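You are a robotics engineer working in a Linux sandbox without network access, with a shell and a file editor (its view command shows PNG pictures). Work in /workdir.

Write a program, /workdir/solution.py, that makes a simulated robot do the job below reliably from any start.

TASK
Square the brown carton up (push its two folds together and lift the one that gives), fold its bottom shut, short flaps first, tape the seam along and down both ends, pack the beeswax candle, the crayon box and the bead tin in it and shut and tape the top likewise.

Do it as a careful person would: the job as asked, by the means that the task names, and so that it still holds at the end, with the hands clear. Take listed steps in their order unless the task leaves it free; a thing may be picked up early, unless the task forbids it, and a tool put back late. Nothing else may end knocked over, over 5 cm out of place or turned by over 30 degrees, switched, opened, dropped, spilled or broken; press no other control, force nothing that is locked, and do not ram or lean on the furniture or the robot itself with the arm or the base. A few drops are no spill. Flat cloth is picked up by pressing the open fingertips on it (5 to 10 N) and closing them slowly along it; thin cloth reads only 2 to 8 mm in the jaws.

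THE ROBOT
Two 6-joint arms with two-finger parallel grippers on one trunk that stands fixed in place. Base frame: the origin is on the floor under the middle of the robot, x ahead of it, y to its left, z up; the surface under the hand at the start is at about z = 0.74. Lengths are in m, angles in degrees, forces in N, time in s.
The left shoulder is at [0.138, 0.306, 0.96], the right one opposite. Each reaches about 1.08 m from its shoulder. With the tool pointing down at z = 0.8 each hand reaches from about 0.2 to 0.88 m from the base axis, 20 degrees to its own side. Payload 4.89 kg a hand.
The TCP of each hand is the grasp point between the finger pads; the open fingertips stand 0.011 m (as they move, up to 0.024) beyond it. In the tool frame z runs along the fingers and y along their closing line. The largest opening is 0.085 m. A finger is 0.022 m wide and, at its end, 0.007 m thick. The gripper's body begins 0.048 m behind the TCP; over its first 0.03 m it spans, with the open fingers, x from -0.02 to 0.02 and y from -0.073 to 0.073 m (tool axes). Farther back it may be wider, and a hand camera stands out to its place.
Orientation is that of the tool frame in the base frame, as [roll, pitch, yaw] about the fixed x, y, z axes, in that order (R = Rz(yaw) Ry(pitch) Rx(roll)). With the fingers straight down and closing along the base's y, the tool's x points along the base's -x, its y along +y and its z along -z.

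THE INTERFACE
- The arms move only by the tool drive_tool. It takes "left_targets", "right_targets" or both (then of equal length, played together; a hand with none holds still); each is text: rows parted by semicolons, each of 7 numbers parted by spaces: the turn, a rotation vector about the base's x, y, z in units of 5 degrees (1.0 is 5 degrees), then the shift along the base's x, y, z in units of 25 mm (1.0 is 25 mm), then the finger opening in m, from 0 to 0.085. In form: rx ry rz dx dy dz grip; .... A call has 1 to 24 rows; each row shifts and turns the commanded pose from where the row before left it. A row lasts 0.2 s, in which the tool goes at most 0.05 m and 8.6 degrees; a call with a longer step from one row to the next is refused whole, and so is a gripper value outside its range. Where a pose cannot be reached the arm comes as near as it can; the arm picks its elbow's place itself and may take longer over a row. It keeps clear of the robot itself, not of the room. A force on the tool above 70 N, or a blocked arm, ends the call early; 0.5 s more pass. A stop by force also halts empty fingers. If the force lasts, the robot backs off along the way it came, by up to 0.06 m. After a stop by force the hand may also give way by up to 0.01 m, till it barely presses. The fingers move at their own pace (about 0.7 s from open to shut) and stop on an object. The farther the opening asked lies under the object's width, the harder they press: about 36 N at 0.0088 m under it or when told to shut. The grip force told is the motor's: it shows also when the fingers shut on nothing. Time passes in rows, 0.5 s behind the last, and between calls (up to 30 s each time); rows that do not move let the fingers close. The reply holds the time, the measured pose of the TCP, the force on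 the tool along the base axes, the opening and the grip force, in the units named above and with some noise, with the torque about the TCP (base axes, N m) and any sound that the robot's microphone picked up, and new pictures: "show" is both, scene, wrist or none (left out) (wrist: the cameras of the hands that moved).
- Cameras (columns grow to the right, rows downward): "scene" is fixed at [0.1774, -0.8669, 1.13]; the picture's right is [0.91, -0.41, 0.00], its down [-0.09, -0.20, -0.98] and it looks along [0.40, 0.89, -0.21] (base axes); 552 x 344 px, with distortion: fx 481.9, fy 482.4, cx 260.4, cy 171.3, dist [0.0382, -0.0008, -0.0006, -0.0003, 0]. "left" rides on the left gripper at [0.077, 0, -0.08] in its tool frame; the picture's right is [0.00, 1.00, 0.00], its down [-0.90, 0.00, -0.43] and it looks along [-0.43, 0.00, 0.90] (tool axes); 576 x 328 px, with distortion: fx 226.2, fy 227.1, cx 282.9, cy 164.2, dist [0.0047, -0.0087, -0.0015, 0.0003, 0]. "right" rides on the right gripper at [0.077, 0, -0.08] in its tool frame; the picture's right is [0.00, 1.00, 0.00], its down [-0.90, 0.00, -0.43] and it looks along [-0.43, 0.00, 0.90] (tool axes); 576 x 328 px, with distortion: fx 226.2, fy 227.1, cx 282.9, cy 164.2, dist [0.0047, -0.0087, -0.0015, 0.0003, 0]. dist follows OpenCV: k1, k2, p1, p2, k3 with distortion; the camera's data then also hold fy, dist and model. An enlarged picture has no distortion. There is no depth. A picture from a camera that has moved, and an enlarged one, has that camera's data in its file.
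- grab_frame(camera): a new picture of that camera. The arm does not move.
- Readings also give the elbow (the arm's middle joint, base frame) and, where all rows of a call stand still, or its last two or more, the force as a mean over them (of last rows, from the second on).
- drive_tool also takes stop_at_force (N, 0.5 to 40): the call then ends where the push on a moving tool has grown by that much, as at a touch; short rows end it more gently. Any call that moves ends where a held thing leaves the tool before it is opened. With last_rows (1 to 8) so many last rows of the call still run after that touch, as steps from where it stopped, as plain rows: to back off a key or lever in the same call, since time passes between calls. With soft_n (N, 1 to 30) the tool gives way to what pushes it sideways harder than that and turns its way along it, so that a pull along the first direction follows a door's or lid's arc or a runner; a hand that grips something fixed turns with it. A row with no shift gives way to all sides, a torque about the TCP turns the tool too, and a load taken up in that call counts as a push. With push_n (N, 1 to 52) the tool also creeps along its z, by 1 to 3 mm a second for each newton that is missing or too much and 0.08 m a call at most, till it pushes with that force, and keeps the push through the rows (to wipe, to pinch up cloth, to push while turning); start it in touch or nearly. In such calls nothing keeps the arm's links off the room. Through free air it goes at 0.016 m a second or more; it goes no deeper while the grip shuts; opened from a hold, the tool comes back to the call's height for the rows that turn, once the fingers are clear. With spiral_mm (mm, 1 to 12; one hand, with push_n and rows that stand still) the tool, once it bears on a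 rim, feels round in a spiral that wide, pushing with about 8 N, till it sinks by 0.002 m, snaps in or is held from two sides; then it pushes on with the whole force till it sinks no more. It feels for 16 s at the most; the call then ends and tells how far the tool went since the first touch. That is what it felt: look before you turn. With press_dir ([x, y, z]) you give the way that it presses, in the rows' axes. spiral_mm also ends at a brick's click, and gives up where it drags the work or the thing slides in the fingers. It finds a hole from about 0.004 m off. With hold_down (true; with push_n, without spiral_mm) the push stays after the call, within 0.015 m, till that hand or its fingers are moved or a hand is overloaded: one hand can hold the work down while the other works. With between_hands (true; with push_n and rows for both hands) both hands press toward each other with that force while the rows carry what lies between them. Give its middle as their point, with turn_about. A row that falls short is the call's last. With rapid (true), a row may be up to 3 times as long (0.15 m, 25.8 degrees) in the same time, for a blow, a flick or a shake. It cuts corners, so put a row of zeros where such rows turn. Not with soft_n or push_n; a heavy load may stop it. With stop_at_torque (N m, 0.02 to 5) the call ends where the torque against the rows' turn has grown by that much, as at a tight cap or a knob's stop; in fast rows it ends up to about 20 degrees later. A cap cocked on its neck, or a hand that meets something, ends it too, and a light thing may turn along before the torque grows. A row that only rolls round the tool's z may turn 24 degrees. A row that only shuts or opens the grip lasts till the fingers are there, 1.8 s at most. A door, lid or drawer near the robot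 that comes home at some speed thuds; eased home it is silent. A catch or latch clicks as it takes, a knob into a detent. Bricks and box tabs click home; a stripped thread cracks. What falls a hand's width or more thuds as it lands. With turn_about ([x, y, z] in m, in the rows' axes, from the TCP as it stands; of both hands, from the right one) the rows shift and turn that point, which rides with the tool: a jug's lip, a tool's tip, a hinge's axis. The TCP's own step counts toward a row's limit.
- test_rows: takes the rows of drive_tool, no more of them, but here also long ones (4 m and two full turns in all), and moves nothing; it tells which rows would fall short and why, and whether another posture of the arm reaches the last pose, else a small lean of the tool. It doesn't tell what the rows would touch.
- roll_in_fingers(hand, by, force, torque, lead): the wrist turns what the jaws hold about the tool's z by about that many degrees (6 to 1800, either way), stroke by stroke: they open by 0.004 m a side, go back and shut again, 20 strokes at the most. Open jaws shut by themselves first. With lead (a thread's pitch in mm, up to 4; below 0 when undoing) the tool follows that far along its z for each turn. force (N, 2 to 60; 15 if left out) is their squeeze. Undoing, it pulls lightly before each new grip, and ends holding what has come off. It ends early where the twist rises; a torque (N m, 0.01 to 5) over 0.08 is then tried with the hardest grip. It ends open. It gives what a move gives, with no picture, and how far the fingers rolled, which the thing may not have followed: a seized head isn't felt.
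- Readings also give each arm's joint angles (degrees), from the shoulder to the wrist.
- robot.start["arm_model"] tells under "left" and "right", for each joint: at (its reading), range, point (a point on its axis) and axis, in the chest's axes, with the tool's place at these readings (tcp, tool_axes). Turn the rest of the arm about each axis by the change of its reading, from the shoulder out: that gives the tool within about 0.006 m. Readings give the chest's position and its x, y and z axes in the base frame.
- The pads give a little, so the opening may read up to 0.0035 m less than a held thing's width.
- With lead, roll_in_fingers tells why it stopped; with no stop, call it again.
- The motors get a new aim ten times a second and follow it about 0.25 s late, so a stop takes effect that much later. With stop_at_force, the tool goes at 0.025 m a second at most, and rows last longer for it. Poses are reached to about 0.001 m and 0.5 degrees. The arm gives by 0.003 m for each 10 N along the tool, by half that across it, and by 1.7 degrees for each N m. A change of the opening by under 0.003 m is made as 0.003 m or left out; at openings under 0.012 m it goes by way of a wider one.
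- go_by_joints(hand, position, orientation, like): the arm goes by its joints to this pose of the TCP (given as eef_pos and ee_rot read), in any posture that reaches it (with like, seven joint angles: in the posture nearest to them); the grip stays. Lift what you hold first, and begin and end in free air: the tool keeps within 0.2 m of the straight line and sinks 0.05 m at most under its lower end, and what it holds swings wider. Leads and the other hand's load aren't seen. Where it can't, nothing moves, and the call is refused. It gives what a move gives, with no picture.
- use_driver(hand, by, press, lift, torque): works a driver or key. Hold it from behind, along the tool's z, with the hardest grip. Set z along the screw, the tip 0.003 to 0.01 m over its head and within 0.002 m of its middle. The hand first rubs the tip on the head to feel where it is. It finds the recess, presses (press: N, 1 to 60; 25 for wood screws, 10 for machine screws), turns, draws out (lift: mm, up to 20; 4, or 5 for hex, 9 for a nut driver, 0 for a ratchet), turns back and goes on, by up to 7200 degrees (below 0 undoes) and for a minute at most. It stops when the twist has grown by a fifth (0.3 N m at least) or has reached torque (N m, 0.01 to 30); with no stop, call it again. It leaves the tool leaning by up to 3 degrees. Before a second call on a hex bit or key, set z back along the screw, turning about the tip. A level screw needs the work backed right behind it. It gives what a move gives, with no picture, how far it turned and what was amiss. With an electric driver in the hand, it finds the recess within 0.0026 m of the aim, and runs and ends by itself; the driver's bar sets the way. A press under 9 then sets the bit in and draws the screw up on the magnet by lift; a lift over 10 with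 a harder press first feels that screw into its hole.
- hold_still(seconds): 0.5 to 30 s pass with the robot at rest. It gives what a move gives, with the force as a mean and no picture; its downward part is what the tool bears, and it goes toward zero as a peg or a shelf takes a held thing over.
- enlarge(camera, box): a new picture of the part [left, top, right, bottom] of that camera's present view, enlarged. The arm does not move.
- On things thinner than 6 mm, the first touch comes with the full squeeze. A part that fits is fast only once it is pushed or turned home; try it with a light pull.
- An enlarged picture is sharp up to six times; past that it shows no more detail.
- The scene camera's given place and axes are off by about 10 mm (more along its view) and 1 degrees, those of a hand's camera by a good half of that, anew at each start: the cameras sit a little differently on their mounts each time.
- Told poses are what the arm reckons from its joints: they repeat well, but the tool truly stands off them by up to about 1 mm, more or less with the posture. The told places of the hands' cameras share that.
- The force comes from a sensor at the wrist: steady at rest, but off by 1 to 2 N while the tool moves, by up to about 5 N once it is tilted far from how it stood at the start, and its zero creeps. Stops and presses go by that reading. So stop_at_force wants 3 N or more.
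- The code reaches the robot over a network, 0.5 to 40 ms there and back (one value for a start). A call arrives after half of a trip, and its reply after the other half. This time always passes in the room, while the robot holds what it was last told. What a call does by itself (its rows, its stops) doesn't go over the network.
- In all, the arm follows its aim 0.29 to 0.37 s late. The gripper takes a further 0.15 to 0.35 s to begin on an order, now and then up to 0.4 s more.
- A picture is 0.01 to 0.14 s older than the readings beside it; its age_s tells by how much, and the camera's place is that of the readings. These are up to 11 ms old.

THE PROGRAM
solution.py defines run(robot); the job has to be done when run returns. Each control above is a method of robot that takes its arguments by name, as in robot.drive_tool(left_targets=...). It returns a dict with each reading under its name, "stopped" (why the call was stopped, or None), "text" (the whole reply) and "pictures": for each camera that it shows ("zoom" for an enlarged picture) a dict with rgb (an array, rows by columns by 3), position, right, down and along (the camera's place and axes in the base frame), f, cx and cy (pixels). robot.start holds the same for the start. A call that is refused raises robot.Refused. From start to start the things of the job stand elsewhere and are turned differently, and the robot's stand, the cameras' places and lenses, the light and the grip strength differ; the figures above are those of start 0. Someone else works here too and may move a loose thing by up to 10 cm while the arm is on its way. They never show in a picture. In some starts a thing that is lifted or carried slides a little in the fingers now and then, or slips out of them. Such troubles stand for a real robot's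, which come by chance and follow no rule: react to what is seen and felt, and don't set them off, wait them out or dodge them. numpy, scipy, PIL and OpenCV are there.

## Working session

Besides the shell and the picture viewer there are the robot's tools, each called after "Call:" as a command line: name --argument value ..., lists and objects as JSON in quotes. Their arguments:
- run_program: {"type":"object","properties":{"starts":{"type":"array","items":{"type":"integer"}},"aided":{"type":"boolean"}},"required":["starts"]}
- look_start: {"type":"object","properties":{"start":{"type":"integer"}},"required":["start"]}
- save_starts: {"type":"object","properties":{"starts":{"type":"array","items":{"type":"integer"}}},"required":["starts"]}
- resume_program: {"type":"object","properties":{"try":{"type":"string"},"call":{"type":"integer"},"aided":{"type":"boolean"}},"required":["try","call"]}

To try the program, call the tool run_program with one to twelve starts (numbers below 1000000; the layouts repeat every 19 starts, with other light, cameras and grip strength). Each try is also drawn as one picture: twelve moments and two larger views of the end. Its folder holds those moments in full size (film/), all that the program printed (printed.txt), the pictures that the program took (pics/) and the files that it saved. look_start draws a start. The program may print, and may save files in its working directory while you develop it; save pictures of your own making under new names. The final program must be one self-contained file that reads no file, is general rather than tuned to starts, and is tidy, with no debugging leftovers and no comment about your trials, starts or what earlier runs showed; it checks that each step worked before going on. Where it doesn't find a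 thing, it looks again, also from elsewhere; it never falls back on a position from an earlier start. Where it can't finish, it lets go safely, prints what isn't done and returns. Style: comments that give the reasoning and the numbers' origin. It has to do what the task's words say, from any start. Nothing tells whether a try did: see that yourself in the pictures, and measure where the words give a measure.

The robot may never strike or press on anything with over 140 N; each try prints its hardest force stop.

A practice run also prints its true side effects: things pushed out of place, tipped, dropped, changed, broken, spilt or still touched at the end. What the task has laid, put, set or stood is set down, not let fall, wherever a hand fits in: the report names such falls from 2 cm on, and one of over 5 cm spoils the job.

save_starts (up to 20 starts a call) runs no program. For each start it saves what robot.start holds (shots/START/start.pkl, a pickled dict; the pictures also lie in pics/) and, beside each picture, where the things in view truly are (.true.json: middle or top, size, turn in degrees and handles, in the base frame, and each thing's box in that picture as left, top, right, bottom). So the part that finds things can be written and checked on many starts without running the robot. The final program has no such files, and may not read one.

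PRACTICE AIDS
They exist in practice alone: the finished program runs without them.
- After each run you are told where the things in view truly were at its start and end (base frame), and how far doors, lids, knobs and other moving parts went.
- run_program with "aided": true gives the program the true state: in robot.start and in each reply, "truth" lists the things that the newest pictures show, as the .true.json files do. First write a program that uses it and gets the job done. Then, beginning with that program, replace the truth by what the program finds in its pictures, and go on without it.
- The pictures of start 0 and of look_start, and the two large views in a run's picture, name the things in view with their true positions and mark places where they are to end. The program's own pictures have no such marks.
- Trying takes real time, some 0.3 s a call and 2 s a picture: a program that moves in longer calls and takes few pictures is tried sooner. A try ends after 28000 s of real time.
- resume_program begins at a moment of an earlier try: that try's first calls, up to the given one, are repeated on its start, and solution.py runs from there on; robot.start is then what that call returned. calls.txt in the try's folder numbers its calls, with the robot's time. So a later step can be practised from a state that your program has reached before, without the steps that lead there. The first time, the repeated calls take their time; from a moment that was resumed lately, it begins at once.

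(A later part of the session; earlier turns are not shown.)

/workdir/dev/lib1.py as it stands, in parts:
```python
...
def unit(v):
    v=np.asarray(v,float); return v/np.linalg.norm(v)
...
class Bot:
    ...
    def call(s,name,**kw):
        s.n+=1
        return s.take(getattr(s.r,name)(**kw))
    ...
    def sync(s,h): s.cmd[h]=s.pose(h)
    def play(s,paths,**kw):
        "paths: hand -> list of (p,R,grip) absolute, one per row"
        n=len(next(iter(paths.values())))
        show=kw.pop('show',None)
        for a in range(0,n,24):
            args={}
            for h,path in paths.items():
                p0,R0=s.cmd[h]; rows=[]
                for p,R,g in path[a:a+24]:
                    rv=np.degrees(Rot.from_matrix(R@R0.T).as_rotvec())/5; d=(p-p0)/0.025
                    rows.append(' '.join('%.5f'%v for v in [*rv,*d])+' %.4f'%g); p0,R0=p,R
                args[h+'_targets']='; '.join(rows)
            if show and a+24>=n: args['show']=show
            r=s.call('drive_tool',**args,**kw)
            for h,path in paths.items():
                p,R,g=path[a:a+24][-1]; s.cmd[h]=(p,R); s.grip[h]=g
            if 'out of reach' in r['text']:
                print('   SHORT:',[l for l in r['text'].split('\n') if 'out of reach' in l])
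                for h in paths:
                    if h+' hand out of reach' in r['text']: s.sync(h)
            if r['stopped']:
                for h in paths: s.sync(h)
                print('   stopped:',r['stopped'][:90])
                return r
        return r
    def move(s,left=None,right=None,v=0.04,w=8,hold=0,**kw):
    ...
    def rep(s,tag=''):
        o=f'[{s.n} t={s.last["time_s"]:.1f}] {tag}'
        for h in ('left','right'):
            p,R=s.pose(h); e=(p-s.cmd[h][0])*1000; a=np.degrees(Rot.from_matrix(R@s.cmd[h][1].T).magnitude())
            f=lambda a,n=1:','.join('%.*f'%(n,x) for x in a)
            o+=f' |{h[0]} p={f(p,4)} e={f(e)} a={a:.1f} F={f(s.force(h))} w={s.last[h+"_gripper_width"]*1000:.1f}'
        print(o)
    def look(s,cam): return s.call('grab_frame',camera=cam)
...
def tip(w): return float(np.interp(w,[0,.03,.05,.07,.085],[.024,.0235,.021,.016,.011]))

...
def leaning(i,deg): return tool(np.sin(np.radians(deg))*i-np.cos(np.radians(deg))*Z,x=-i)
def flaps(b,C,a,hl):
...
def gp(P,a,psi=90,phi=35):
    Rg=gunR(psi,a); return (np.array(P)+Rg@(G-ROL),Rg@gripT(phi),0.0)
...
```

```bash
cd /workdir; python3 mont.py m.png 2 1 runs/003_start0/pics/007_zoom.png runs/003_start0/pics/010_zoom.png runs/003_start0/pics/014_zoom.png runs/003_start0/pics/017_zoom.png runs/012_start14/pics/009_zoom.png runs/012_start14/pics/020_zoom.png; cat mont.py
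```

```text
import sys,glob
from PIL import Image,ImageDraw
# usage: mont.py out cols scale files...
out,cols,sc=sys.argv[1],int(sys.argv[2]),float(sys.argv[3]); fs=sys.argv[4:]
w,h=int(576*sc),int(347*sc)
rows=(len(fs)+cols-1)//cols
W=Image.new('RGB',(w*cols,h*rows))
for i,f in enumerate(fs):
    m=Image.open(f).convert('RGB'); s=min(w/m.width,h/m.height); m=m.resize((int(m.width*s),int(m.height*s)),Image.LANCZOS)
    ImageDraw.Draw(m).text((3,3),f.split('/')[-1],fill=(255,255,0))
    W.paste(m,(w*(i%cols),h*(i//cols)))
W.save(out)
```

View /workdir/m.png

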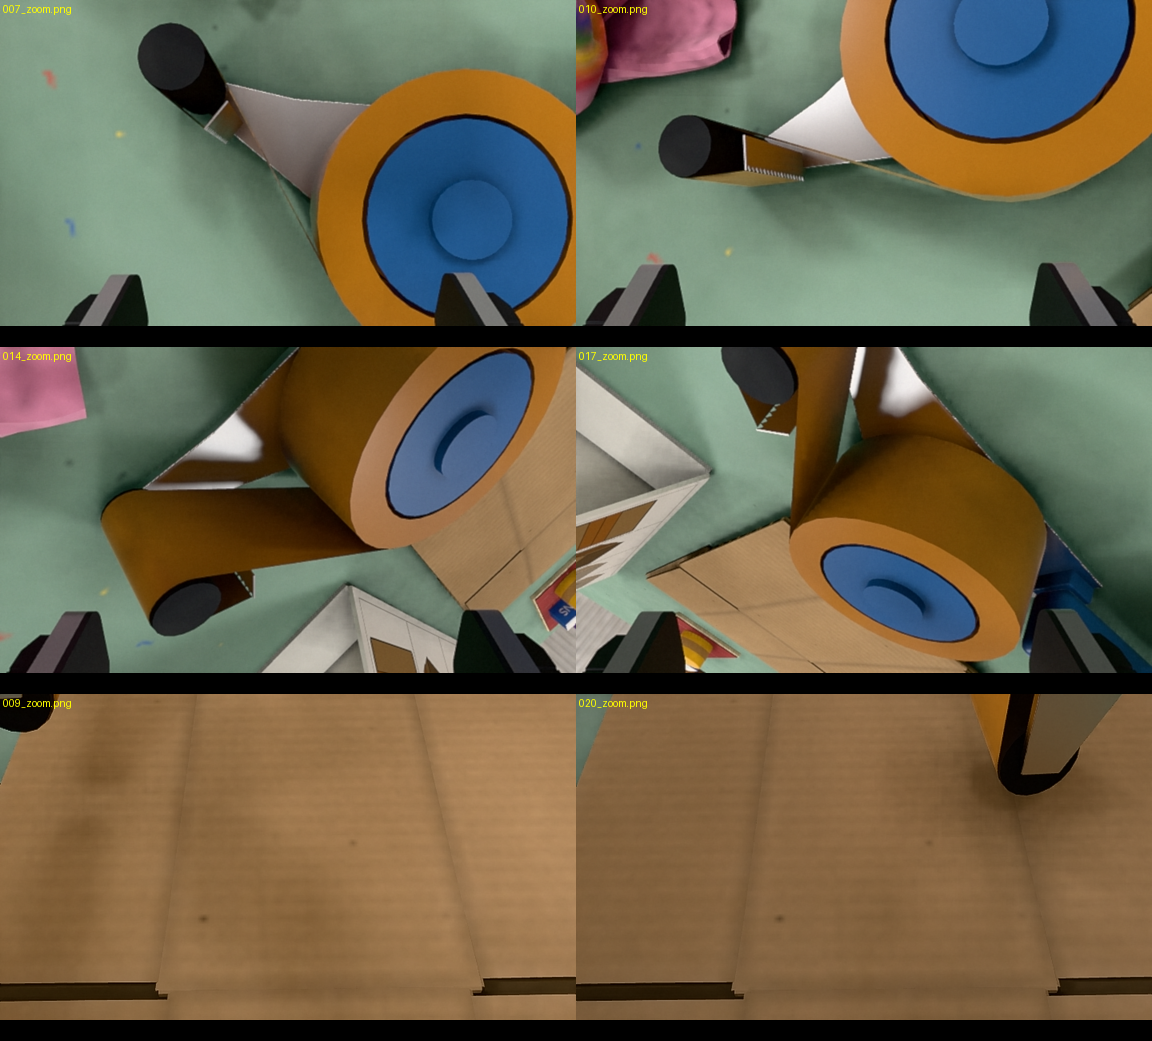

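```bash
cd /workdir; python3 mont.py m.png 2 1.3 runs/002_start3/pics/00[1-6]_zoom.png
```

```text
(no output)
```

View /workdir/m.png

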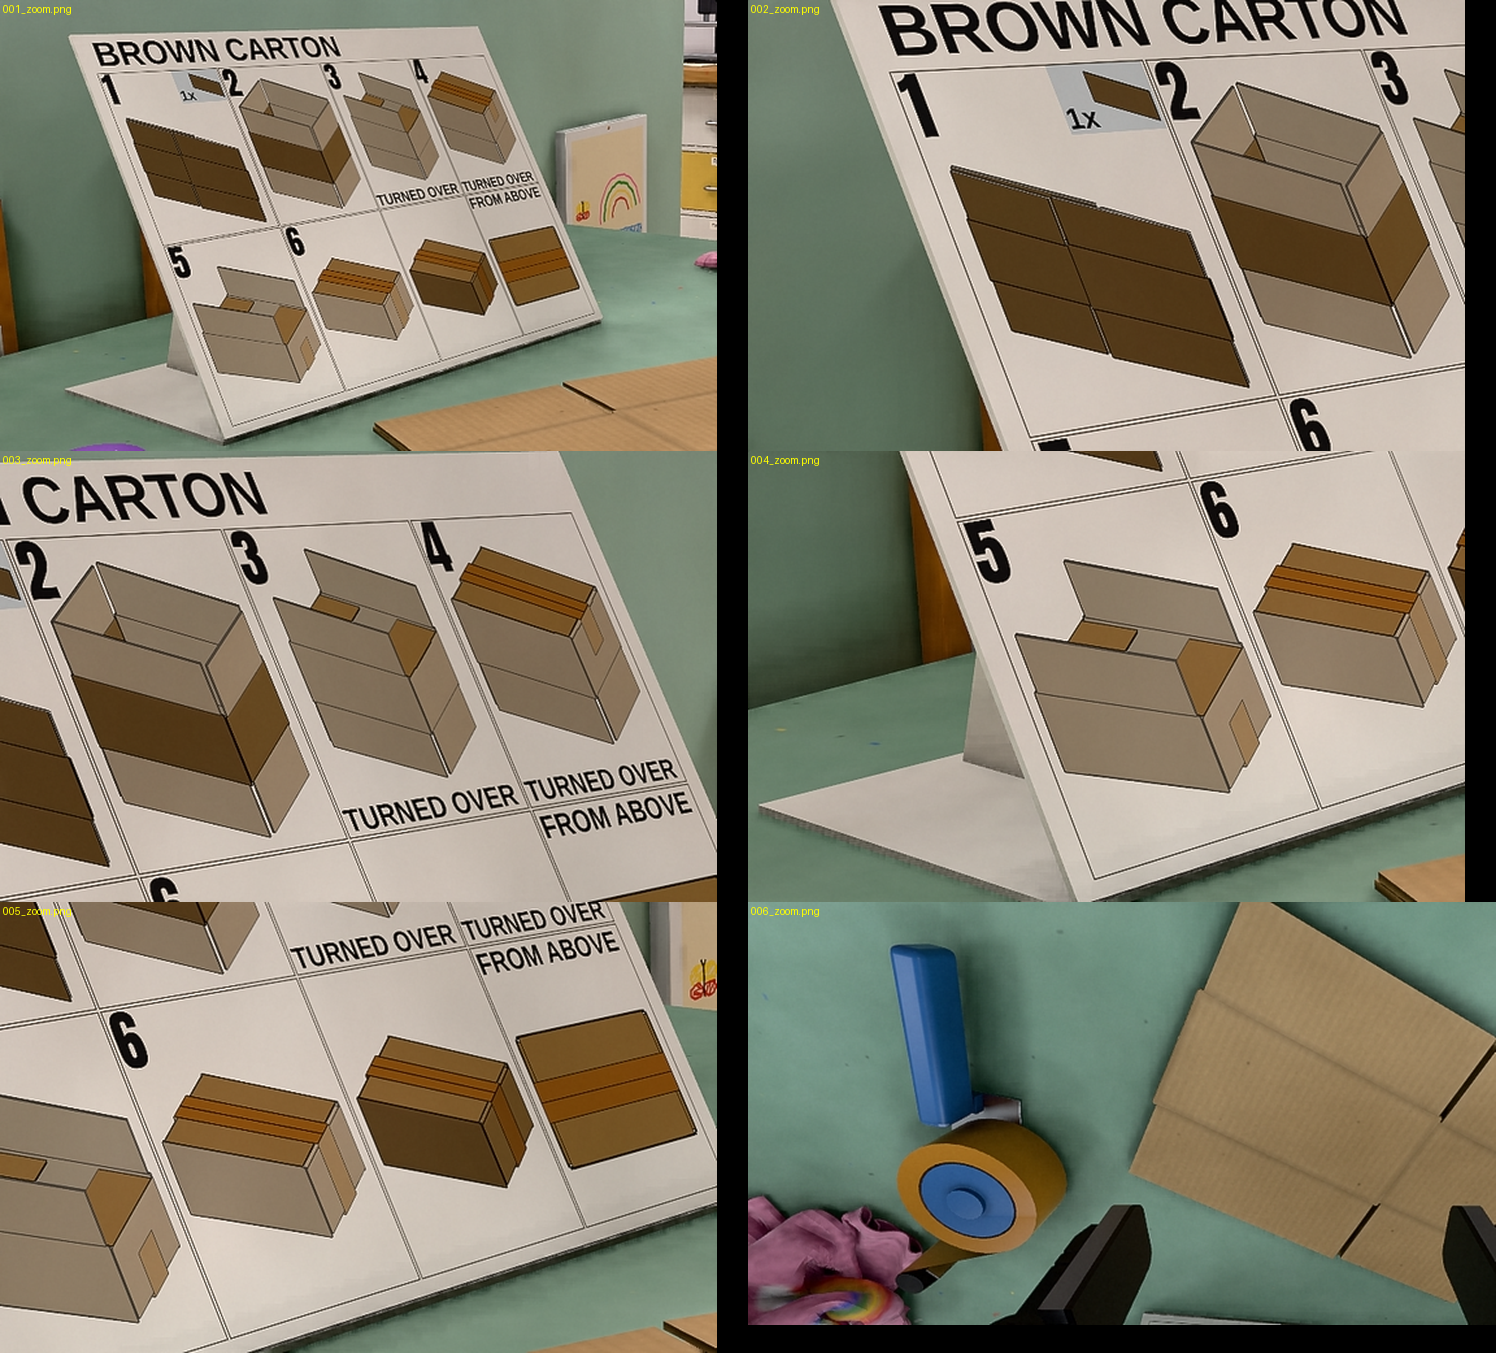

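```bash
cd /workdir; cat > dev/e11.py <<'EOF'
def run(robot):
    b=Bot(robot); b.grip['right']=0.0; C=np.array([0.638,0.0625,0]); PH=40.5; top=0.919
    def g(x,z,a): return gp(C+[x,0,z],a,phi=PH)
    def info(tag,pic=True):
        b.rep(tag); print('    tq',b.last['right_wrist_torque'],[l for l in b.last['text'].split('\n') if 'ound' in l or 'ape' in l])
        if pic:
            b.call('enlarge',camera='scene',box=[190,20,420,200]); print('   ',[t for k,t in b.truth.items() if 'tape' in k and 'gun' not in k], {k[13:]:v['now'] for k,v in b.truth.items() if 'now' in v and 'bottom' in k},b.truth['brown carton']['centre'])
    RL=leaning(X,30)
    def press(z,w=0.07,x=-0.06): return (C+[x,0,z+0.0055]-tip(w)*RL[:,2],RL,w)
    b.move(right=[gp([0.80,-0.15,1.04],50,phi=PH),g(0.15,1.0,100)],left=[press(1.06),press(1.0)]); info('hover',False)
    b.move(left=press(top-0.007),v=0.01,hold=2); info('pressed')
    b.move(right=g(0.145,top-0.06,100),v=0.02,hold=2); info('beside',False)
    b.move(right=g(0.1255-0.007,top-0.06,100),v=0.004,hold=2); info('on wall')
    b.move(right=g(0.1255-0.007,top-0.02,100),v=0.006,hold=2); info('up wall')
    seq=[g(0.1135+0.005*np.cos(t),top+0.005*np.sin(t),100-np.degrees(t)/6) for t in np.radians([0,30,60,90])]
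    b.move(right=seq+[g(0.10,top+0.005,85)],v=0.004,hold=2); info('corner')
    b.move(right=g(0.03,top+0.005,75),v=0.008,hold=2); info('top1')
    b.look('left')
    P=press(top+0.06,x=-0.1)
    b.move(left=[press(top+0.03),P],v=0.015,hold=2); info('left off')
    b.look('left')
EOF
cat dev/lib1.py dev/e11.py > solution.py
```

```text
(no output)
```

Call:
resume_program --try "019_start14" --call 51 --aided true

```text
start 14: the program ran to its end; ended at 112 s after 17 calls; force stops 0; side effects: parcel gun is still touched; picture: runs/020_start14/film.png
truly, at the start (base frame, m): brown carton middle [0.712, 0.116, 0.742], turned -90.0 degrees; beeswax candle middle [0.802, 0.424, 0.765], turned 101.0 degrees; brown carton inside top [0.667, 0.115, 0.818], turned -90.0 degrees; crayon box middle [0.716, 0.407, 0.763], turned 101.0 degrees; bead tin middle [0.63, 0.39, 0.763], turned 101.0 degrees; brown carton back bottom flap middle [0.624, -0.035, 0.751], turned to 0.0 degrees (shut 90.0, open 0.0); brown carton right bottom flap middle [0.628, -0.07, 0.744], turned to -0.0 degrees (shut 90.0, open 0.0); brown carton back wall middle [0.713, -0.034, 0.751], turned to 178.0 degrees (shut 90.0, open 0.0); brown carton front bottom flap middle [0.623, 0.115, 0.742], turned to 0.0 degrees (shut 90.0, open 0.0); brown carton left bottom flap middle [0.627, 0.15, 0.748], turned to 0.0 degrees (shut 90.0, open 0.0); red project board middle [0.716, 0.407, 0.744], turned 101.0 degrees; brown carton left wall middle [0.712, 0.151, 0.748], turned to 2.0 degrees (shut 90.0, open 0.0); brown carton back top flap middle [0.802, -0.034, 0.751], turned to 0.0 degrees (shut 90.0, open 0.0); blue tape gun middle [0.669, -0.248, 0.769], turned -11.0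 degrees; brown carton front top flap middle [0.801, 0.116, 0.742], turned to 0.0 degrees (shut 90.0, open 0.0); brown carton left top flap middle [0.797, 0.151, 0.748], turned to 0.0 degrees (shut 90.0, open 0.0)
truly, at the end (base frame, m): brown carton middle [0.636, 0.138, 0.866], turned 180.0 degrees; beeswax candle middle [0.802, 0.424, 0.765], turned 101.0 degrees; brown carton inside top [0.635, 0.061, 0.911], turned 180.0 degrees; crayon box middle [0.716, 0.407, 0.763], turned 101.0 degrees; bead tin middle [0.63, 0.39, 0.763], turned 101.0 degrees; brown carton right bottom flap middle [0.561, 0.061, 0.913], turned to 90.0 degrees (shut 90.0, open 0.0); blue tape gun middle [0.678, 0.057, 1.081], turned -14.0 degrees; brown carton front bottom flap middle [0.635, 0.099, 0.917], turned to 90.3 degrees (shut 90.0, open 0.0); brown carton back bottom flap middle [0.635, 0.022, 0.917], turned to 90.3 degrees (shut 90.0, open 0.0); brown carton right wall middle [0.523, 0.062, 0.866], turned to 89.9 degrees (shut 90.0, open 0.0); brown carton back wall middle [0.634, -0.016, 0.866], turned to 90.1 degrees (shut 90.0, open 0.0); brown carton left bottom flap middle [0.709, 0.06, 0.913], turned to 90.0 degrees (shut 90.0, open 0.0); brown carton right top flap middle [0.523, 0.062, 0.782], turned to 0.0 degrees (shut 90.0, open 0.0); brown carton left wall middle [0.747, 0.06, 0.866], turned to 89.9 degrees (shut 90.0, open 0.0); brown carton front top flap middle [0.636, 0.137, 0.778], turned to 1.0 degrees (shut 90.0, open 0.0); brown carton left top flap middle [0.747, 0.06, 0.782], turned to 0.0 degrees (shut 90.0, open 0.0)
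truly, parts that move: brown carton back bottom flap turns from 90 (shut) to 0 (open) degrees: 0 at the start, 0 to 90.3 on the way, 90.3 at the end; brown carton right bottom flap turns from 90 (shut) to 0 (open) degrees: -0 at the start, -0 to 101.3 on the way, 90 at the end; brown carton back wall turns from 90 (shut) to 0 (open) degrees: 178 at the start, 90.1 to 178 on the way, 90.1 at the end; brown carton front bottom flap turns from 90 (shut) to 0 (open) degrees: 0 at the start, 0 to 90.3 on the way, 90.3 at the end; brown carton left bottom flap turns from 90 (shut) to 0 (open) degrees: 0 at the start, 0 to 98.1 on the way, 90 at the end; brown carton left wall turns from 90 (shut) to 0 (open) degrees: 2 at the start, 2 to 89.9 on the way, 89.9 at the end; brown carton back top flap turns from 90 (shut) to 0 (open) degrees: 0 at the start, 0 to 5.7 on the way, 1.4 at the end; brown carton front top flap turns from 90 (shut) to 0 (open) degrees: 0 at the start, -2.2 to 3.6 on the way, 1 at the end
t its end (1 is at the shoulder); short by 0.025 m and 5.0 degrees)']
[1 t=89.2] hover |l p=0.5699,0.0631,1.0195 e=-0.1,0.6,0.1 a=0.2 F=-0.3,-0.5,0.7 w=70.0 |r p=0.8361,0.0432,1.1864 e=0.0,0.0,0.0 a=0.0 F=2.3,-1.4,-1.5 w=22.0
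    tq [-0.08, 0.26, 0.21] []
[2 t=92.1] pressed |l p=0.5710,0.0626,0.9367 e=1.0,0.1,5.3 a=0.4 F=2.6,-0.9,12.6 w=72.4 |r p=0.8358,0.0431,1.1865 e=-0.3,-0.1,0.1 a=0.0 F=2.2,-1.6,-1.9 w=22.0
    tq [0.01, 0.26, 0.2] []
    [] {'front bottom flap': 90.0, 'back bottom flap': 89.0, 'right bottom flap': 89.7, 'left bottom flap': 89.7} [0.638, 0.139, 0.866]
[4 t=94.8] beside |l p=0.5710,0.0628,0.9365 e=1.0,0.3,5.1 a=0.4 F=3.1,-0.2,12.2 w=72.4 |r p=0.8462,0.0628,1.0446 e=-0.4,0.3,0.8 a=0.3 F=2.3,-1.0,-2.0 w=22.0
    tq [-0.06, 0.21, 0.25] []
[5 t=97.2] on wall |l p=0.5700,0.0627,0.9364 e=-0.0,0.2,5.0 a=0.4 F=-0.7,-0.5,12.0 w=73.1 |r p=0.8217,0.0615,1.0450 e=1.6,-1.0,1.2 a=1.4 F=7.0,-0.8,-2.7 w=22.0
    tq [0.08, -0.69, 0.11] []
    [] {'front bottom flap': 90.0, 'back bottom flap': 89.5, 'right bottom flap': 89.7, 'left bottom flap': 89.7} [0.637, 0.139, 0.867]
[7 t=99.6] up wall |l p=0.5698,0.0627,0.9364 e=-0.2,0.2,5.0 a=0.3 F=-1.3,-0.1,12.0 w=73.1 |r p=0.8216,0.0618,1.0852 e=1.5,-0.7,1.4 a=1.3 F=6.4,-2.1,-2.3 w=22.4
    tq [-0.02, -0.63, 0.16] []
    [] {'front bottom flap': 90.0, 'back bottom flap': 89.6, 'right bottom flap': 89.7, 'left bottom flap': 89.7} [0.637, 0.139, 0.867]
[10 t=106.2] corner |l p=0.5695,0.0626,0.9363 e=-0.5,0.1,4.9 a=0.3 F=-2.1,-0.4,11.7 w=73.1 |r p=0.7535,0.0612,1.1236 e=1.9,-1.3,4.7 a=2.6 F=11.2,-0.7,3.5 w=22.7
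    tq [0.28, -1.12, 0.28] []
    [] {'front bottom flap': 90.0, 'back bottom flap': 89.6, 'right bottom flap': 89.7, 'left bottom flap': 89.7} [0.636, 0.138, 0.866]
[12 t=110.0] top1 |l p=0.5689,0.0626,0.9361 e=-1.1,0.1,4.7 a=0.4 F=-1.8,-0.4,11.1 w=72.8 |r p=0.6470,0.0617,1.1254 e=-0.5,-0.8,7.1 a=1.0 F=3.8,-2.4,9.0 w=24.5
    tq [0.03, -0.23, 0.31] []
    [] {'front bottom flap': 90.3, 'back bottom flap': 90.3, 'right bottom flap': 90.0, 'left bottom flap': 90.0} [0.636, 0.138, 0.866]
   stopped: stopped in row 3 (left hand): the held thing left the tool; the commanded pose is now the 
[15 t=111.6] left off |l p=0.5700,0.0631,0.9651 e=0.0,0.0,0.0 a=0.0 F=-0.6,-0.3,-0.2 w=70.0 |r p=0.6466,0.0614,1.1276 e=-0.9,-1.1,9.3 a=1.1 F=2.7,-2.3,3.4 w=22.0
    tq [0.0, 0.46, 0.35] []
    [] {'front bottom flap': 90.3, 'back bottom flap': 90.3, 'right bottom flap': 90.0, 'left bottom flap': 90.0} [0.636, 0.138, 0.866]
```

```bash
cd /workdir; python3 mont.py m.png 2 1.3 $(ls runs/020_start14/pics/*.png | tail -8)
```

```text
(no output)
```

View /workdir/m.png

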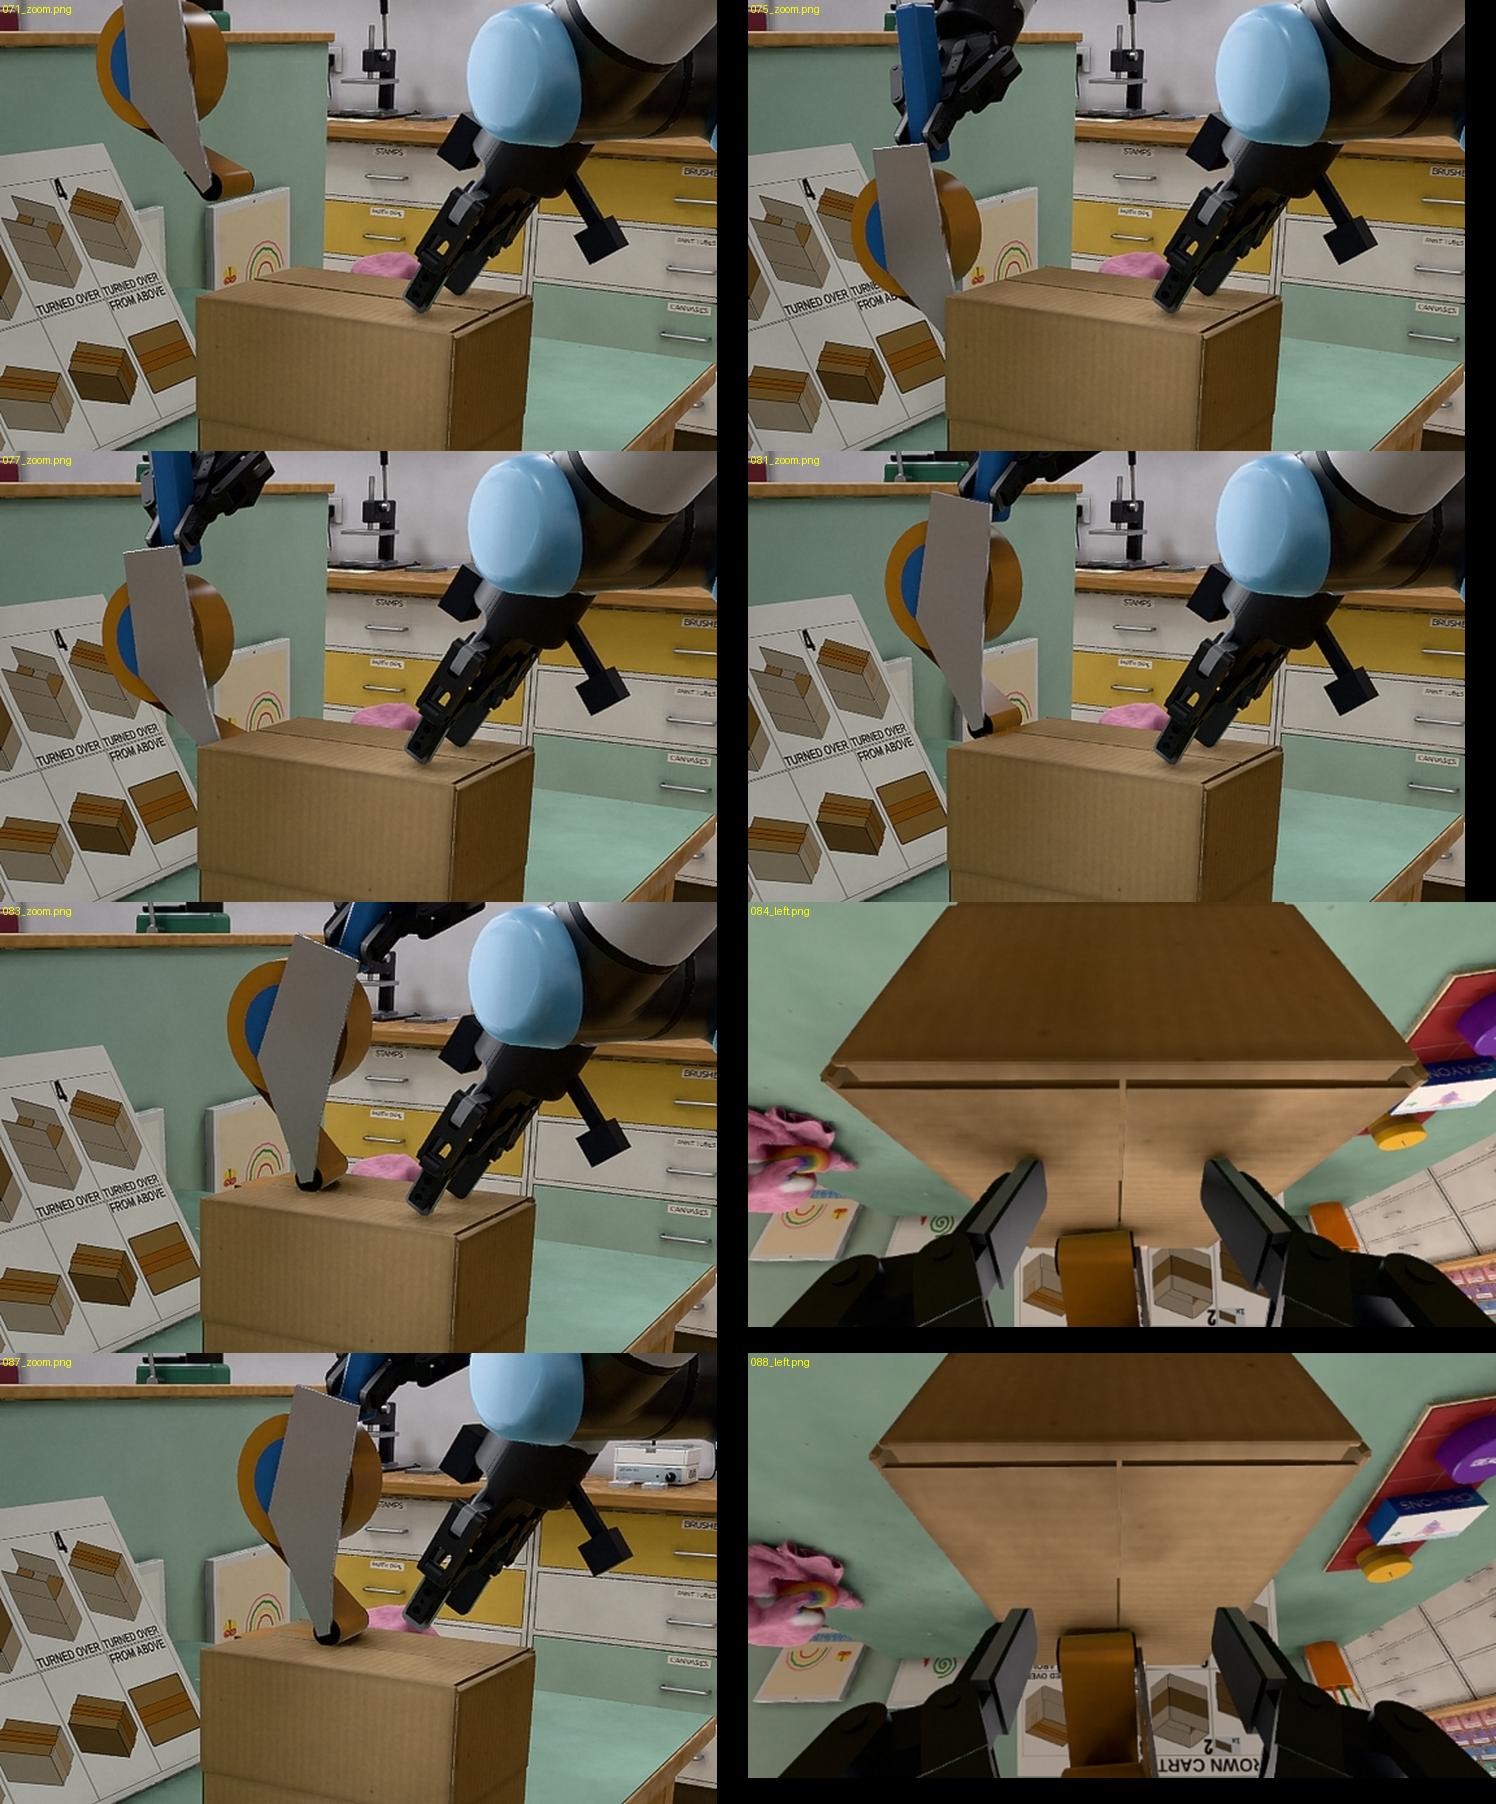

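```bash
cd /workdir; python3 -c "
from PIL import Image
a=[Image.open('runs/020_start14/pics/%s_zoom.png'%n) for n in ('081','083','087')]
print(a[0].size)
w,h=a[0].size
W=Image.new('RGB',(1200,1350))
for i,m in enumerate(a): W.paste(m.crop((int(w*.22),int(h*.5),int(w*.78),int(h*.5+w*.56*.375))).resize((1200,450),Image.LANCZOS),(0,450*i))
W.save('m.png')"
```

```text
(552, 347)
```

View /workdir/m.png

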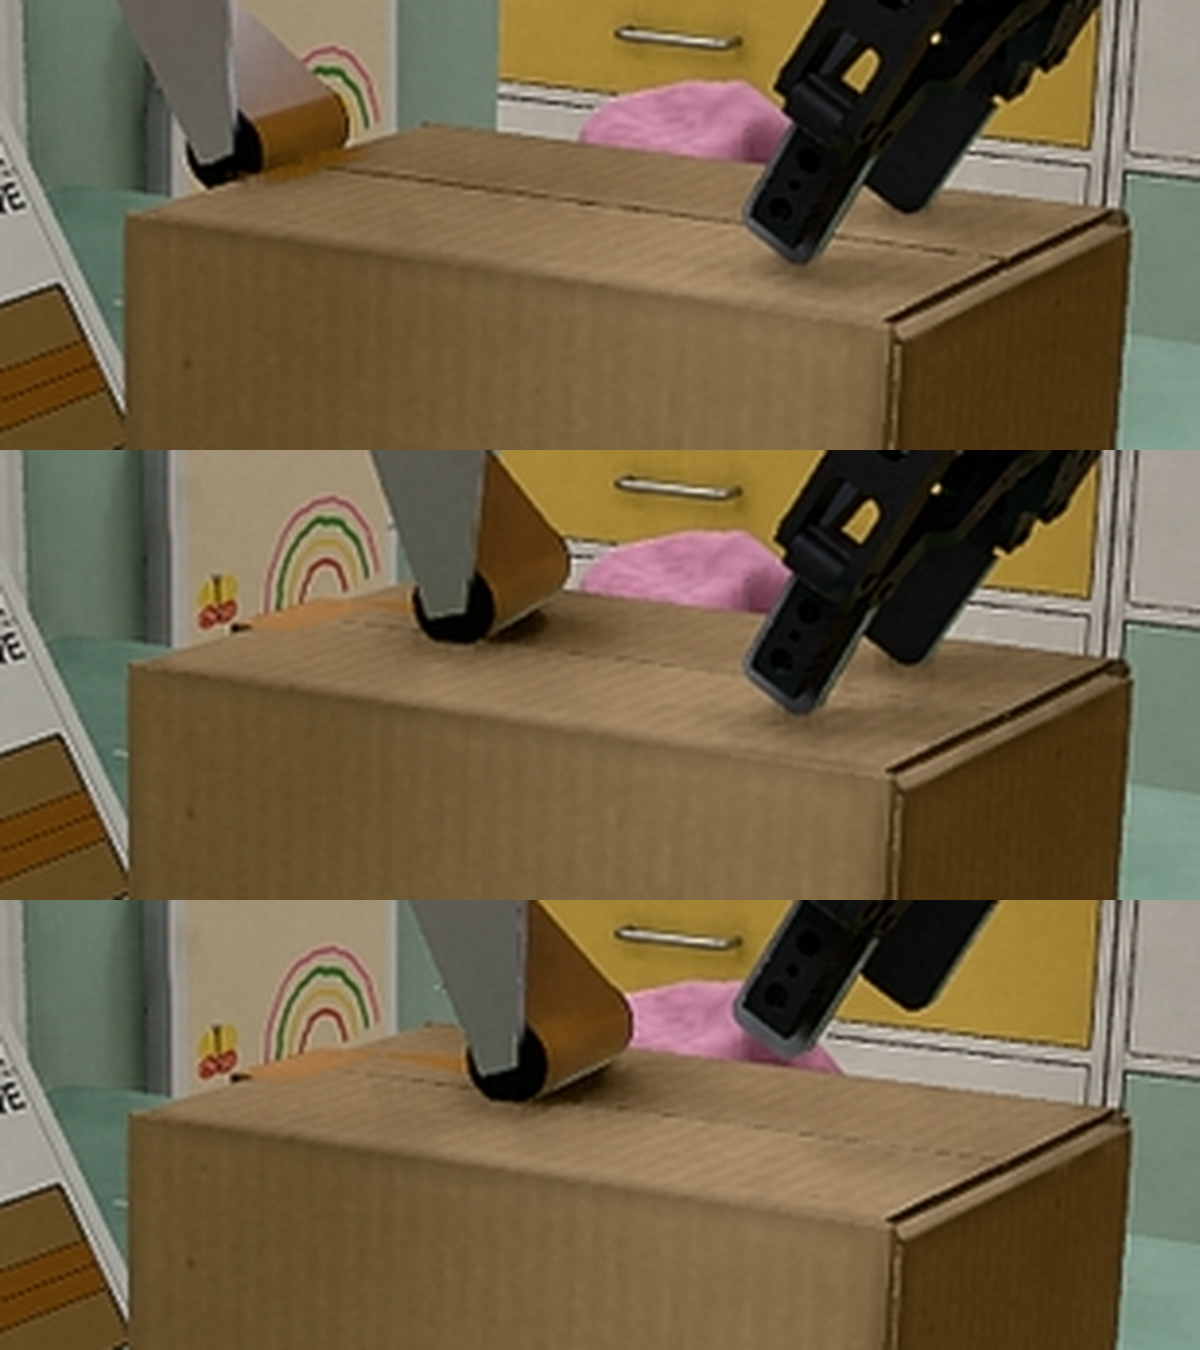

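```bash
cd /workdir; tail -4 runs/020_start14/calls.txt; python3 - <<'EOF'
s=open('dev/lib1.py').read()
s=s.replace("for h in paths: s.sync(h)\n                print('   stopped","for h in s.cmd: s.sync(h)\n                print('   stopped")
open('dev/lib1.py','w').write(s)
EOF
cat > dev/e12.py <<'EOF'
def run(robot):
    b=Bot(robot); b.grip['right']=0.0; C=np.array([0.636,0.061,0]); PH=40.5; top=0.919
    def g(x,z,a): return gp(C+[x,0,z],a,phi=PH)
    def info(tag,pic=True):
        b.rep(tag); print('    tq',b.last['right_wrist_torque'],[l for l in b.last['text'].split('\n') if 'ound' in l or 'ape' in l])
        if pic:
            b.call('enlarge',camera='scene',box=[230,60,420,200]); print('   ',[t for k,t in b.truth.items() if 'tape' in k and 'gun' not in k], {k[13:]:v['now'] for k,v in b.truth.items() if 'now' in v and 'bottom' in k},b.truth['brown carton']['centre'])
    RL=leaning(-Y,35)
    def press(z,w=0.05,x=0.05,y=0.058): return (C+[x,y,z+0.0065]-tip(w)*RL[:,2],RL,w)
    b.move(left=[(np.array([0.55,0.22,1.02]),leaning(unit(X-Y),30),0.05),press(1.02,x=0.08,y=0.09)]); b.look('left')
    b.move(left=[press(top+0.01),press(top-0.007)],v=0.01,hold=2); info('pressed',False)
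    b.move(right=[g(0.0,top+0.006,65),g(-0.09,top+0.006,40)],v=0.008,hold=2); info('top2'); b.look('left')
    seq=[g(-0.1135-0.006*np.sin(t),top+0.006*np.cos(t),40-np.degrees(t)/18) for t in np.radians([0,30,60,90])]
    b.move(right=seq+[g(-0.1195,top-0.015,35)],v=0.004,hold=2); info('corner')
    b.move(right=g(-0.1195,top-0.06,35),v=0.006,hold=2); info('down')
    for a in (45,55,65):
        b.move(right=g(-0.1195,top-0.06,a),w=3,hold=2); info('tilt %d'%a)
    b.move(right=g(-0.14,top-0.06,65),v=0.005,hold=2); info('away')
    b.move(right=g(-0.17,top-0.03,65),v=0.005,hold=2); info('away2')
EOF
cat dev/lib1.py dev/e12.py > solution.py
```

```text
65 110.1 s grab_frame
66 111.6 s drive_tool
67 111.7 s enlarge
68 111.7 s grab_frame
```

Call:
resume_program --try "020_start14" --call 68 --aided true

```text
start 14: the program ran to its end; ended at 144 s after 21 calls; force stops 0; side effects: parcel front bottom is still touched; parcel gun is still touched; picture: runs/021_start14/film.png
truly, at the start (base frame, m): brown carton middle [0.712, 0.116, 0.742], turned -90.0 degrees; beeswax candle middle [0.802, 0.424, 0.765], turned 101.0 degrees; brown carton inside top [0.667, 0.115, 0.818], turned -90.0 degrees; crayon box middle [0.716, 0.407, 0.763], turned 101.0 degrees; bead tin middle [0.63, 0.39, 0.763], turned 101.0 degrees; brown carton back bottom flap middle [0.624, -0.035, 0.751], turned to 0.0 degrees (shut 90.0, open 0.0); brown carton right bottom flap middle [0.628, -0.07, 0.744], turned to -0.0 degrees (shut 90.0, open 0.0); brown carton back wall middle [0.713, -0.034, 0.751], turned to 178.0 degrees (shut 90.0, open 0.0); brown carton front bottom flap middle [0.623, 0.115, 0.742], turned to 0.0 degrees (shut 90.0, open 0.0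); brown carton left bottom flap middle [0.627, 0.15, 0.748], turned to 0.0 degrees (shut 90.0, open 0.0); red project board middle [0.716, 0.407, 0.744], turned 101.0 degrees; brown carton left wall middle [0.712, 0.151, 0.748], turned to 2.0 degrees (shut 90.0, open 0.0); brown carton back top flap middle [0.802, -0.034, 0.751], turned to 0.0 degrees (shut 90.0, open 0.0); blue tape gun middle [0.669, -0.248, 0.769], turned -11.0 degrees; brown carton front top flap middle [0.801, 0.116, 0.742], turned to 0.0 degrees (shut 90.0, open 0.0); brown carton left top flap middle [0.797, 0.151, 0.748], turned to 0.0 degrees (shut 90.0, open 0.0)
truly, at the end (base frame, m): brown carton middle [0.637, 0.139, 0.866], turned -180.0 degrees; beeswax candle middle [0.802, 0.424, 0.765], turned 101.0 degrees; brown carton inside top [0.637, 0.062, 0.911], turned -180.0 degrees; crayon box middle [0.716, 0.407, 0.763], turned 101.0 degrees; bead tin middle [0.63, 0.39, 0.763], turned 101.0 degrees; brown carton front bottom flap middle [0.637, 0.101, 0.917], turned to 89.9 degrees (shut 90.0, open 0.0); brown carton left bottom flap middle [0.71, 0.062, 0.913], turned to 89.7 degrees (shut 90.0, open 0.0); blue tape gun middle [0.449, 0.042, 1.032], turned -45.0 degrees; brown carton left wall middle [0.748, 0.062, 0.866], turned to 89.3 degrees (shut 90.0, open 0.0); brown carton back bottom flap middle [0.636, 0.023, 0.917], turned to 89.9 degrees (shut 90.0, open 0.0); brown carton right bottom flap middle [0.563, 0.062, 0.913], turned to 89.7 degrees (shut 90.0, open 0.0); brown carton front top flap middle [0.637, 0.138, 0.778], turned to 1.3 degrees (shut 90.0, open 0.0); brown carton back wall middle [0.636, -0.015, 0.866], turned to 90.7 degrees (shut 90.0, open 0.0);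 brown carton left top flap middle [0.748, 0.062, 0.781], turned to 0.0 degrees (shut 90.0, open 0.0); brown carton right wall middle [0.524, 0.062, 0.866], turned to 89.3 degrees (shut 90.0, open 0.0); brown carton right top flap middle [0.524, 0.062, 0.782], turned to 0.0 degrees (shut 90.0, open 0.0)
truly, parts that move: brown carton back bottom flap turns from 90 (shut) to 0 (open) degrees: 0 at the start, 0 to 90.3 on the way, 89.9 at the end; brown carton right bottom flap turns from 90 (shut) to 0 (open) degrees: -0 at the start, -0 to 90 on the way, 89.7 at the end; brown carton back wall turns from 90 (shut) to 0 (open) degrees: 178 at the start, 90.5 to 178 on the way, 90.7 at the end; brown carton front bottom flap turns from 90 (shut) to 0 (open) degrees: 0 at the start, 0 to 90 on the way, 89.9 at the end; brown carton left bottom flap turns from 90 (shut) to 0 (open) degrees: 0 at the start, 0 to 90 on the way, 89.7 at the end; brown carton left wall turns from 90 (shut) to 0 (open) degrees: 2 at the start, 2 to 89.5 on the way, 89.3 at the end; brown carton back top flap turns from 90 (shut) to 0 (open) degrees: 0 at the start, 0 to 1.9 on the way, 1.3 at the end; brown carton front top flap turns from 90 (shut) to 0 (open) degrees: 0 at the start, 0 to 2 on the way, 1.3 at the end
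01 e=-0.4,-0.8,-2.3 a=0.2 F=1.2,-1.8,4.1 w=24.5
    tq [-0.09, -0.24, 0.31] []
    [] {'right bottom flap': 90.0, 'front bottom flap': 89.9, 'back bottom flap': 90.3, 'left bottom flap': 90.0} [0.637, 0.139, 0.866]
[8 t=130.9] corner |l p=0.6866,0.1317,0.9416 e=0.6,0.7,5.9 a=0.2 F=-0.9,-1.2,12.4 w=50.8 |r p=0.3761,0.0607,1.0389 e=0.2,-0.3,-0.8 a=1.8 F=1.3,-0.8,7.4 w=26.9
    tq [-0.14, -0.91, 0.54] []
    [] {'right bottom flap': 90.0, 'front bottom flap': 89.9, 'back bottom flap': 90.3, 'left bottom flap': 90.0} [0.637, 0.139, 0.866]
[10 t=133.5] down |l p=0.6866,0.1316,0.9416 e=0.6,0.6,5.9 a=0.2 F=-0.9,-1.2,12.4 w=50.8 |r p=0.3762,0.0607,0.9943 e=0.3,-0.3,-0.4 a=2.5 F=1.5,-1.2,8.0 w=33.9
    tq [-0.45, -1.31, 0.46] []
    [] {'right bottom flap': 89.9, 'front bottom flap': 89.9, 'back bottom flap': 90.2, 'left bottom flap': 90.0} [0.637, 0.139, 0.866]
[12 t=135.4] tilt 45 |l p=0.6866,0.1316,0.9416 e=0.6,0.6,5.9 a=0.2 F=-1.1,-1.1,12.7 w=50.8 |r p=0.4021,0.0610,1.0171 e=0.5,-0.0,0.1 a=2.4 F=2.5,-1.9,7.4 w=35.7
    tq [-0.45, -1.15, 0.47] []
    [] {'right bottom flap': 89.9, 'front bottom flap': 89.9, 'back bottom flap': 90.2, 'left bottom flap': 90.0} [0.637, 0.139, 0.866]
[14 t=137.3] tilt 55 |l p=0.6866,0.1316,0.9416 e=0.6,0.6,5.9 a=0.2 F=-0.7,-1.2,12.2 w=50.8 |r p=0.4306,0.0607,1.0347 e=-0.2,-0.3,0.1 a=2.5 F=1.0,-1.8,8.3 w=37.1
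    tq [-0.55, -1.01, 0.34] []
    [] {'right bottom flap': 89.7, 'front bottom flap': 89.9, 'back bottom flap': 90.0, 'left bottom flap': 90.0} [0.637, 0.139, 0.866]
[16 t=139.1] tilt 65 |l p=0.6865,0.1310,0.9417 e=0.5,-0.0,6.0 a=0.4 F=-0.4,-3.0,12.1 w=50.8 |r p=0.4608,0.0612,1.0494 e=-1.8,0.2,2.6 a=2.2 F=-2.4,1.7,11.7 w=38.1
    tq [-0.47, -0.94, 0.33] []
    [] {'right bottom flap': 89.7, 'front bottom flap': 89.9, 'back bottom flap': 90.0, 'left bottom flap': 90.0} [0.637, 0.138, 0.866]
[18 t=141.2] away |l p=0.6866,0.1316,0.9416 e=0.6,0.6,5.9 a=0.2 F=-0.9,-1.2,12.6 w=50.8 |r p=0.4435,0.0607,1.0467 e=1.4,-0.3,-0.1 a=3.1 F=5.9,-2.1,8.0 w=38.1
    tq [-0.59, -1.25, 0.57] []
    [] {'right bottom flap': 89.7, 'front bottom flap': 89.9, 'back bottom flap': 90.0, 'left bottom flap': 90.0} [0.637, 0.139, 0.866]
[20 t=144.1] away2 |l p=0.6868,0.1318,0.9416 e=0.8,0.8,5.9 a=0.2 F=-0.8,-0.7,12.6 w=50.8 |r p=0.4125,0.0608,1.0734 e=0.4,-0.2,-3.4 a=1.0 F=2.5,-2.2,-2.7 w=22.0
    tq [0.18, 0.51, 0.32] []
    [] {'right bottom flap': 89.7, 'front bottom flap': 89.9, 'back bottom flap': 89.9, 'left bottom flap': 90.0} [0.637, 0.139, 0.866]
```

```bash
cd /workdir; head -8 runs/021_start14/printed.txt; python3 mont.py m.png 2 1.3 $(ls runs/021_start14/pics/*.png | tail -10)
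```

```text
[3 t=118.1] pressed |l p=0.6866,0.1314,0.9416 e=0.6,0.4,5.9 a=0.3 F=-0.8,-1.6,12.5 w=50.8 |r p=0.6457,0.0613,1.1301 e=-0.6,-0.4,-0.2 a=0.2 F=3.2,-2.1,6.0 w=22.0
    tq [0.16, 0.09, 0.33] []
[5 t=125.9] top2 |l p=0.6866,0.1317,0.9416 e=0.6,0.7,5.9 a=0.2 F=-1.0,-0.8,12.4 w=50.8 |r p=0.4174,0.0602,1.0701 e=-0.4,-0.8,-2.3 a=0.2 F=1.2,-1.8,4.1 w=24.5
    tq [-0.09, -0.24, 0.31] []
    [] {'right bottom flap': 90.0, 'front bottom flap': 89.9, 'back bottom flap': 90.3, 'left bottom flap': 90.0} [0.637, 0.139, 0.866]
[8 t=130.9] corner |l p=0.6866,0.1317,0.9416 e=0.6,0.7,5.9 a=0.2 F=-0.9,-1.2,12.4 w=50.8 |r p=0.3761,0.0607,1.0389 e=0.2,-0.3,-0.8 a=1.8 F=1.3,-0.8,7.4 w=26.9
    tq [-0.14, -0.91, 0.54] []
    [] {'right bottom flap': 90.0, 'front bottom flap': 89.9, 'back bottom flap': 90.3, 'left bottom flap': 90.0} [0.637, 0.139, 0.866]
```

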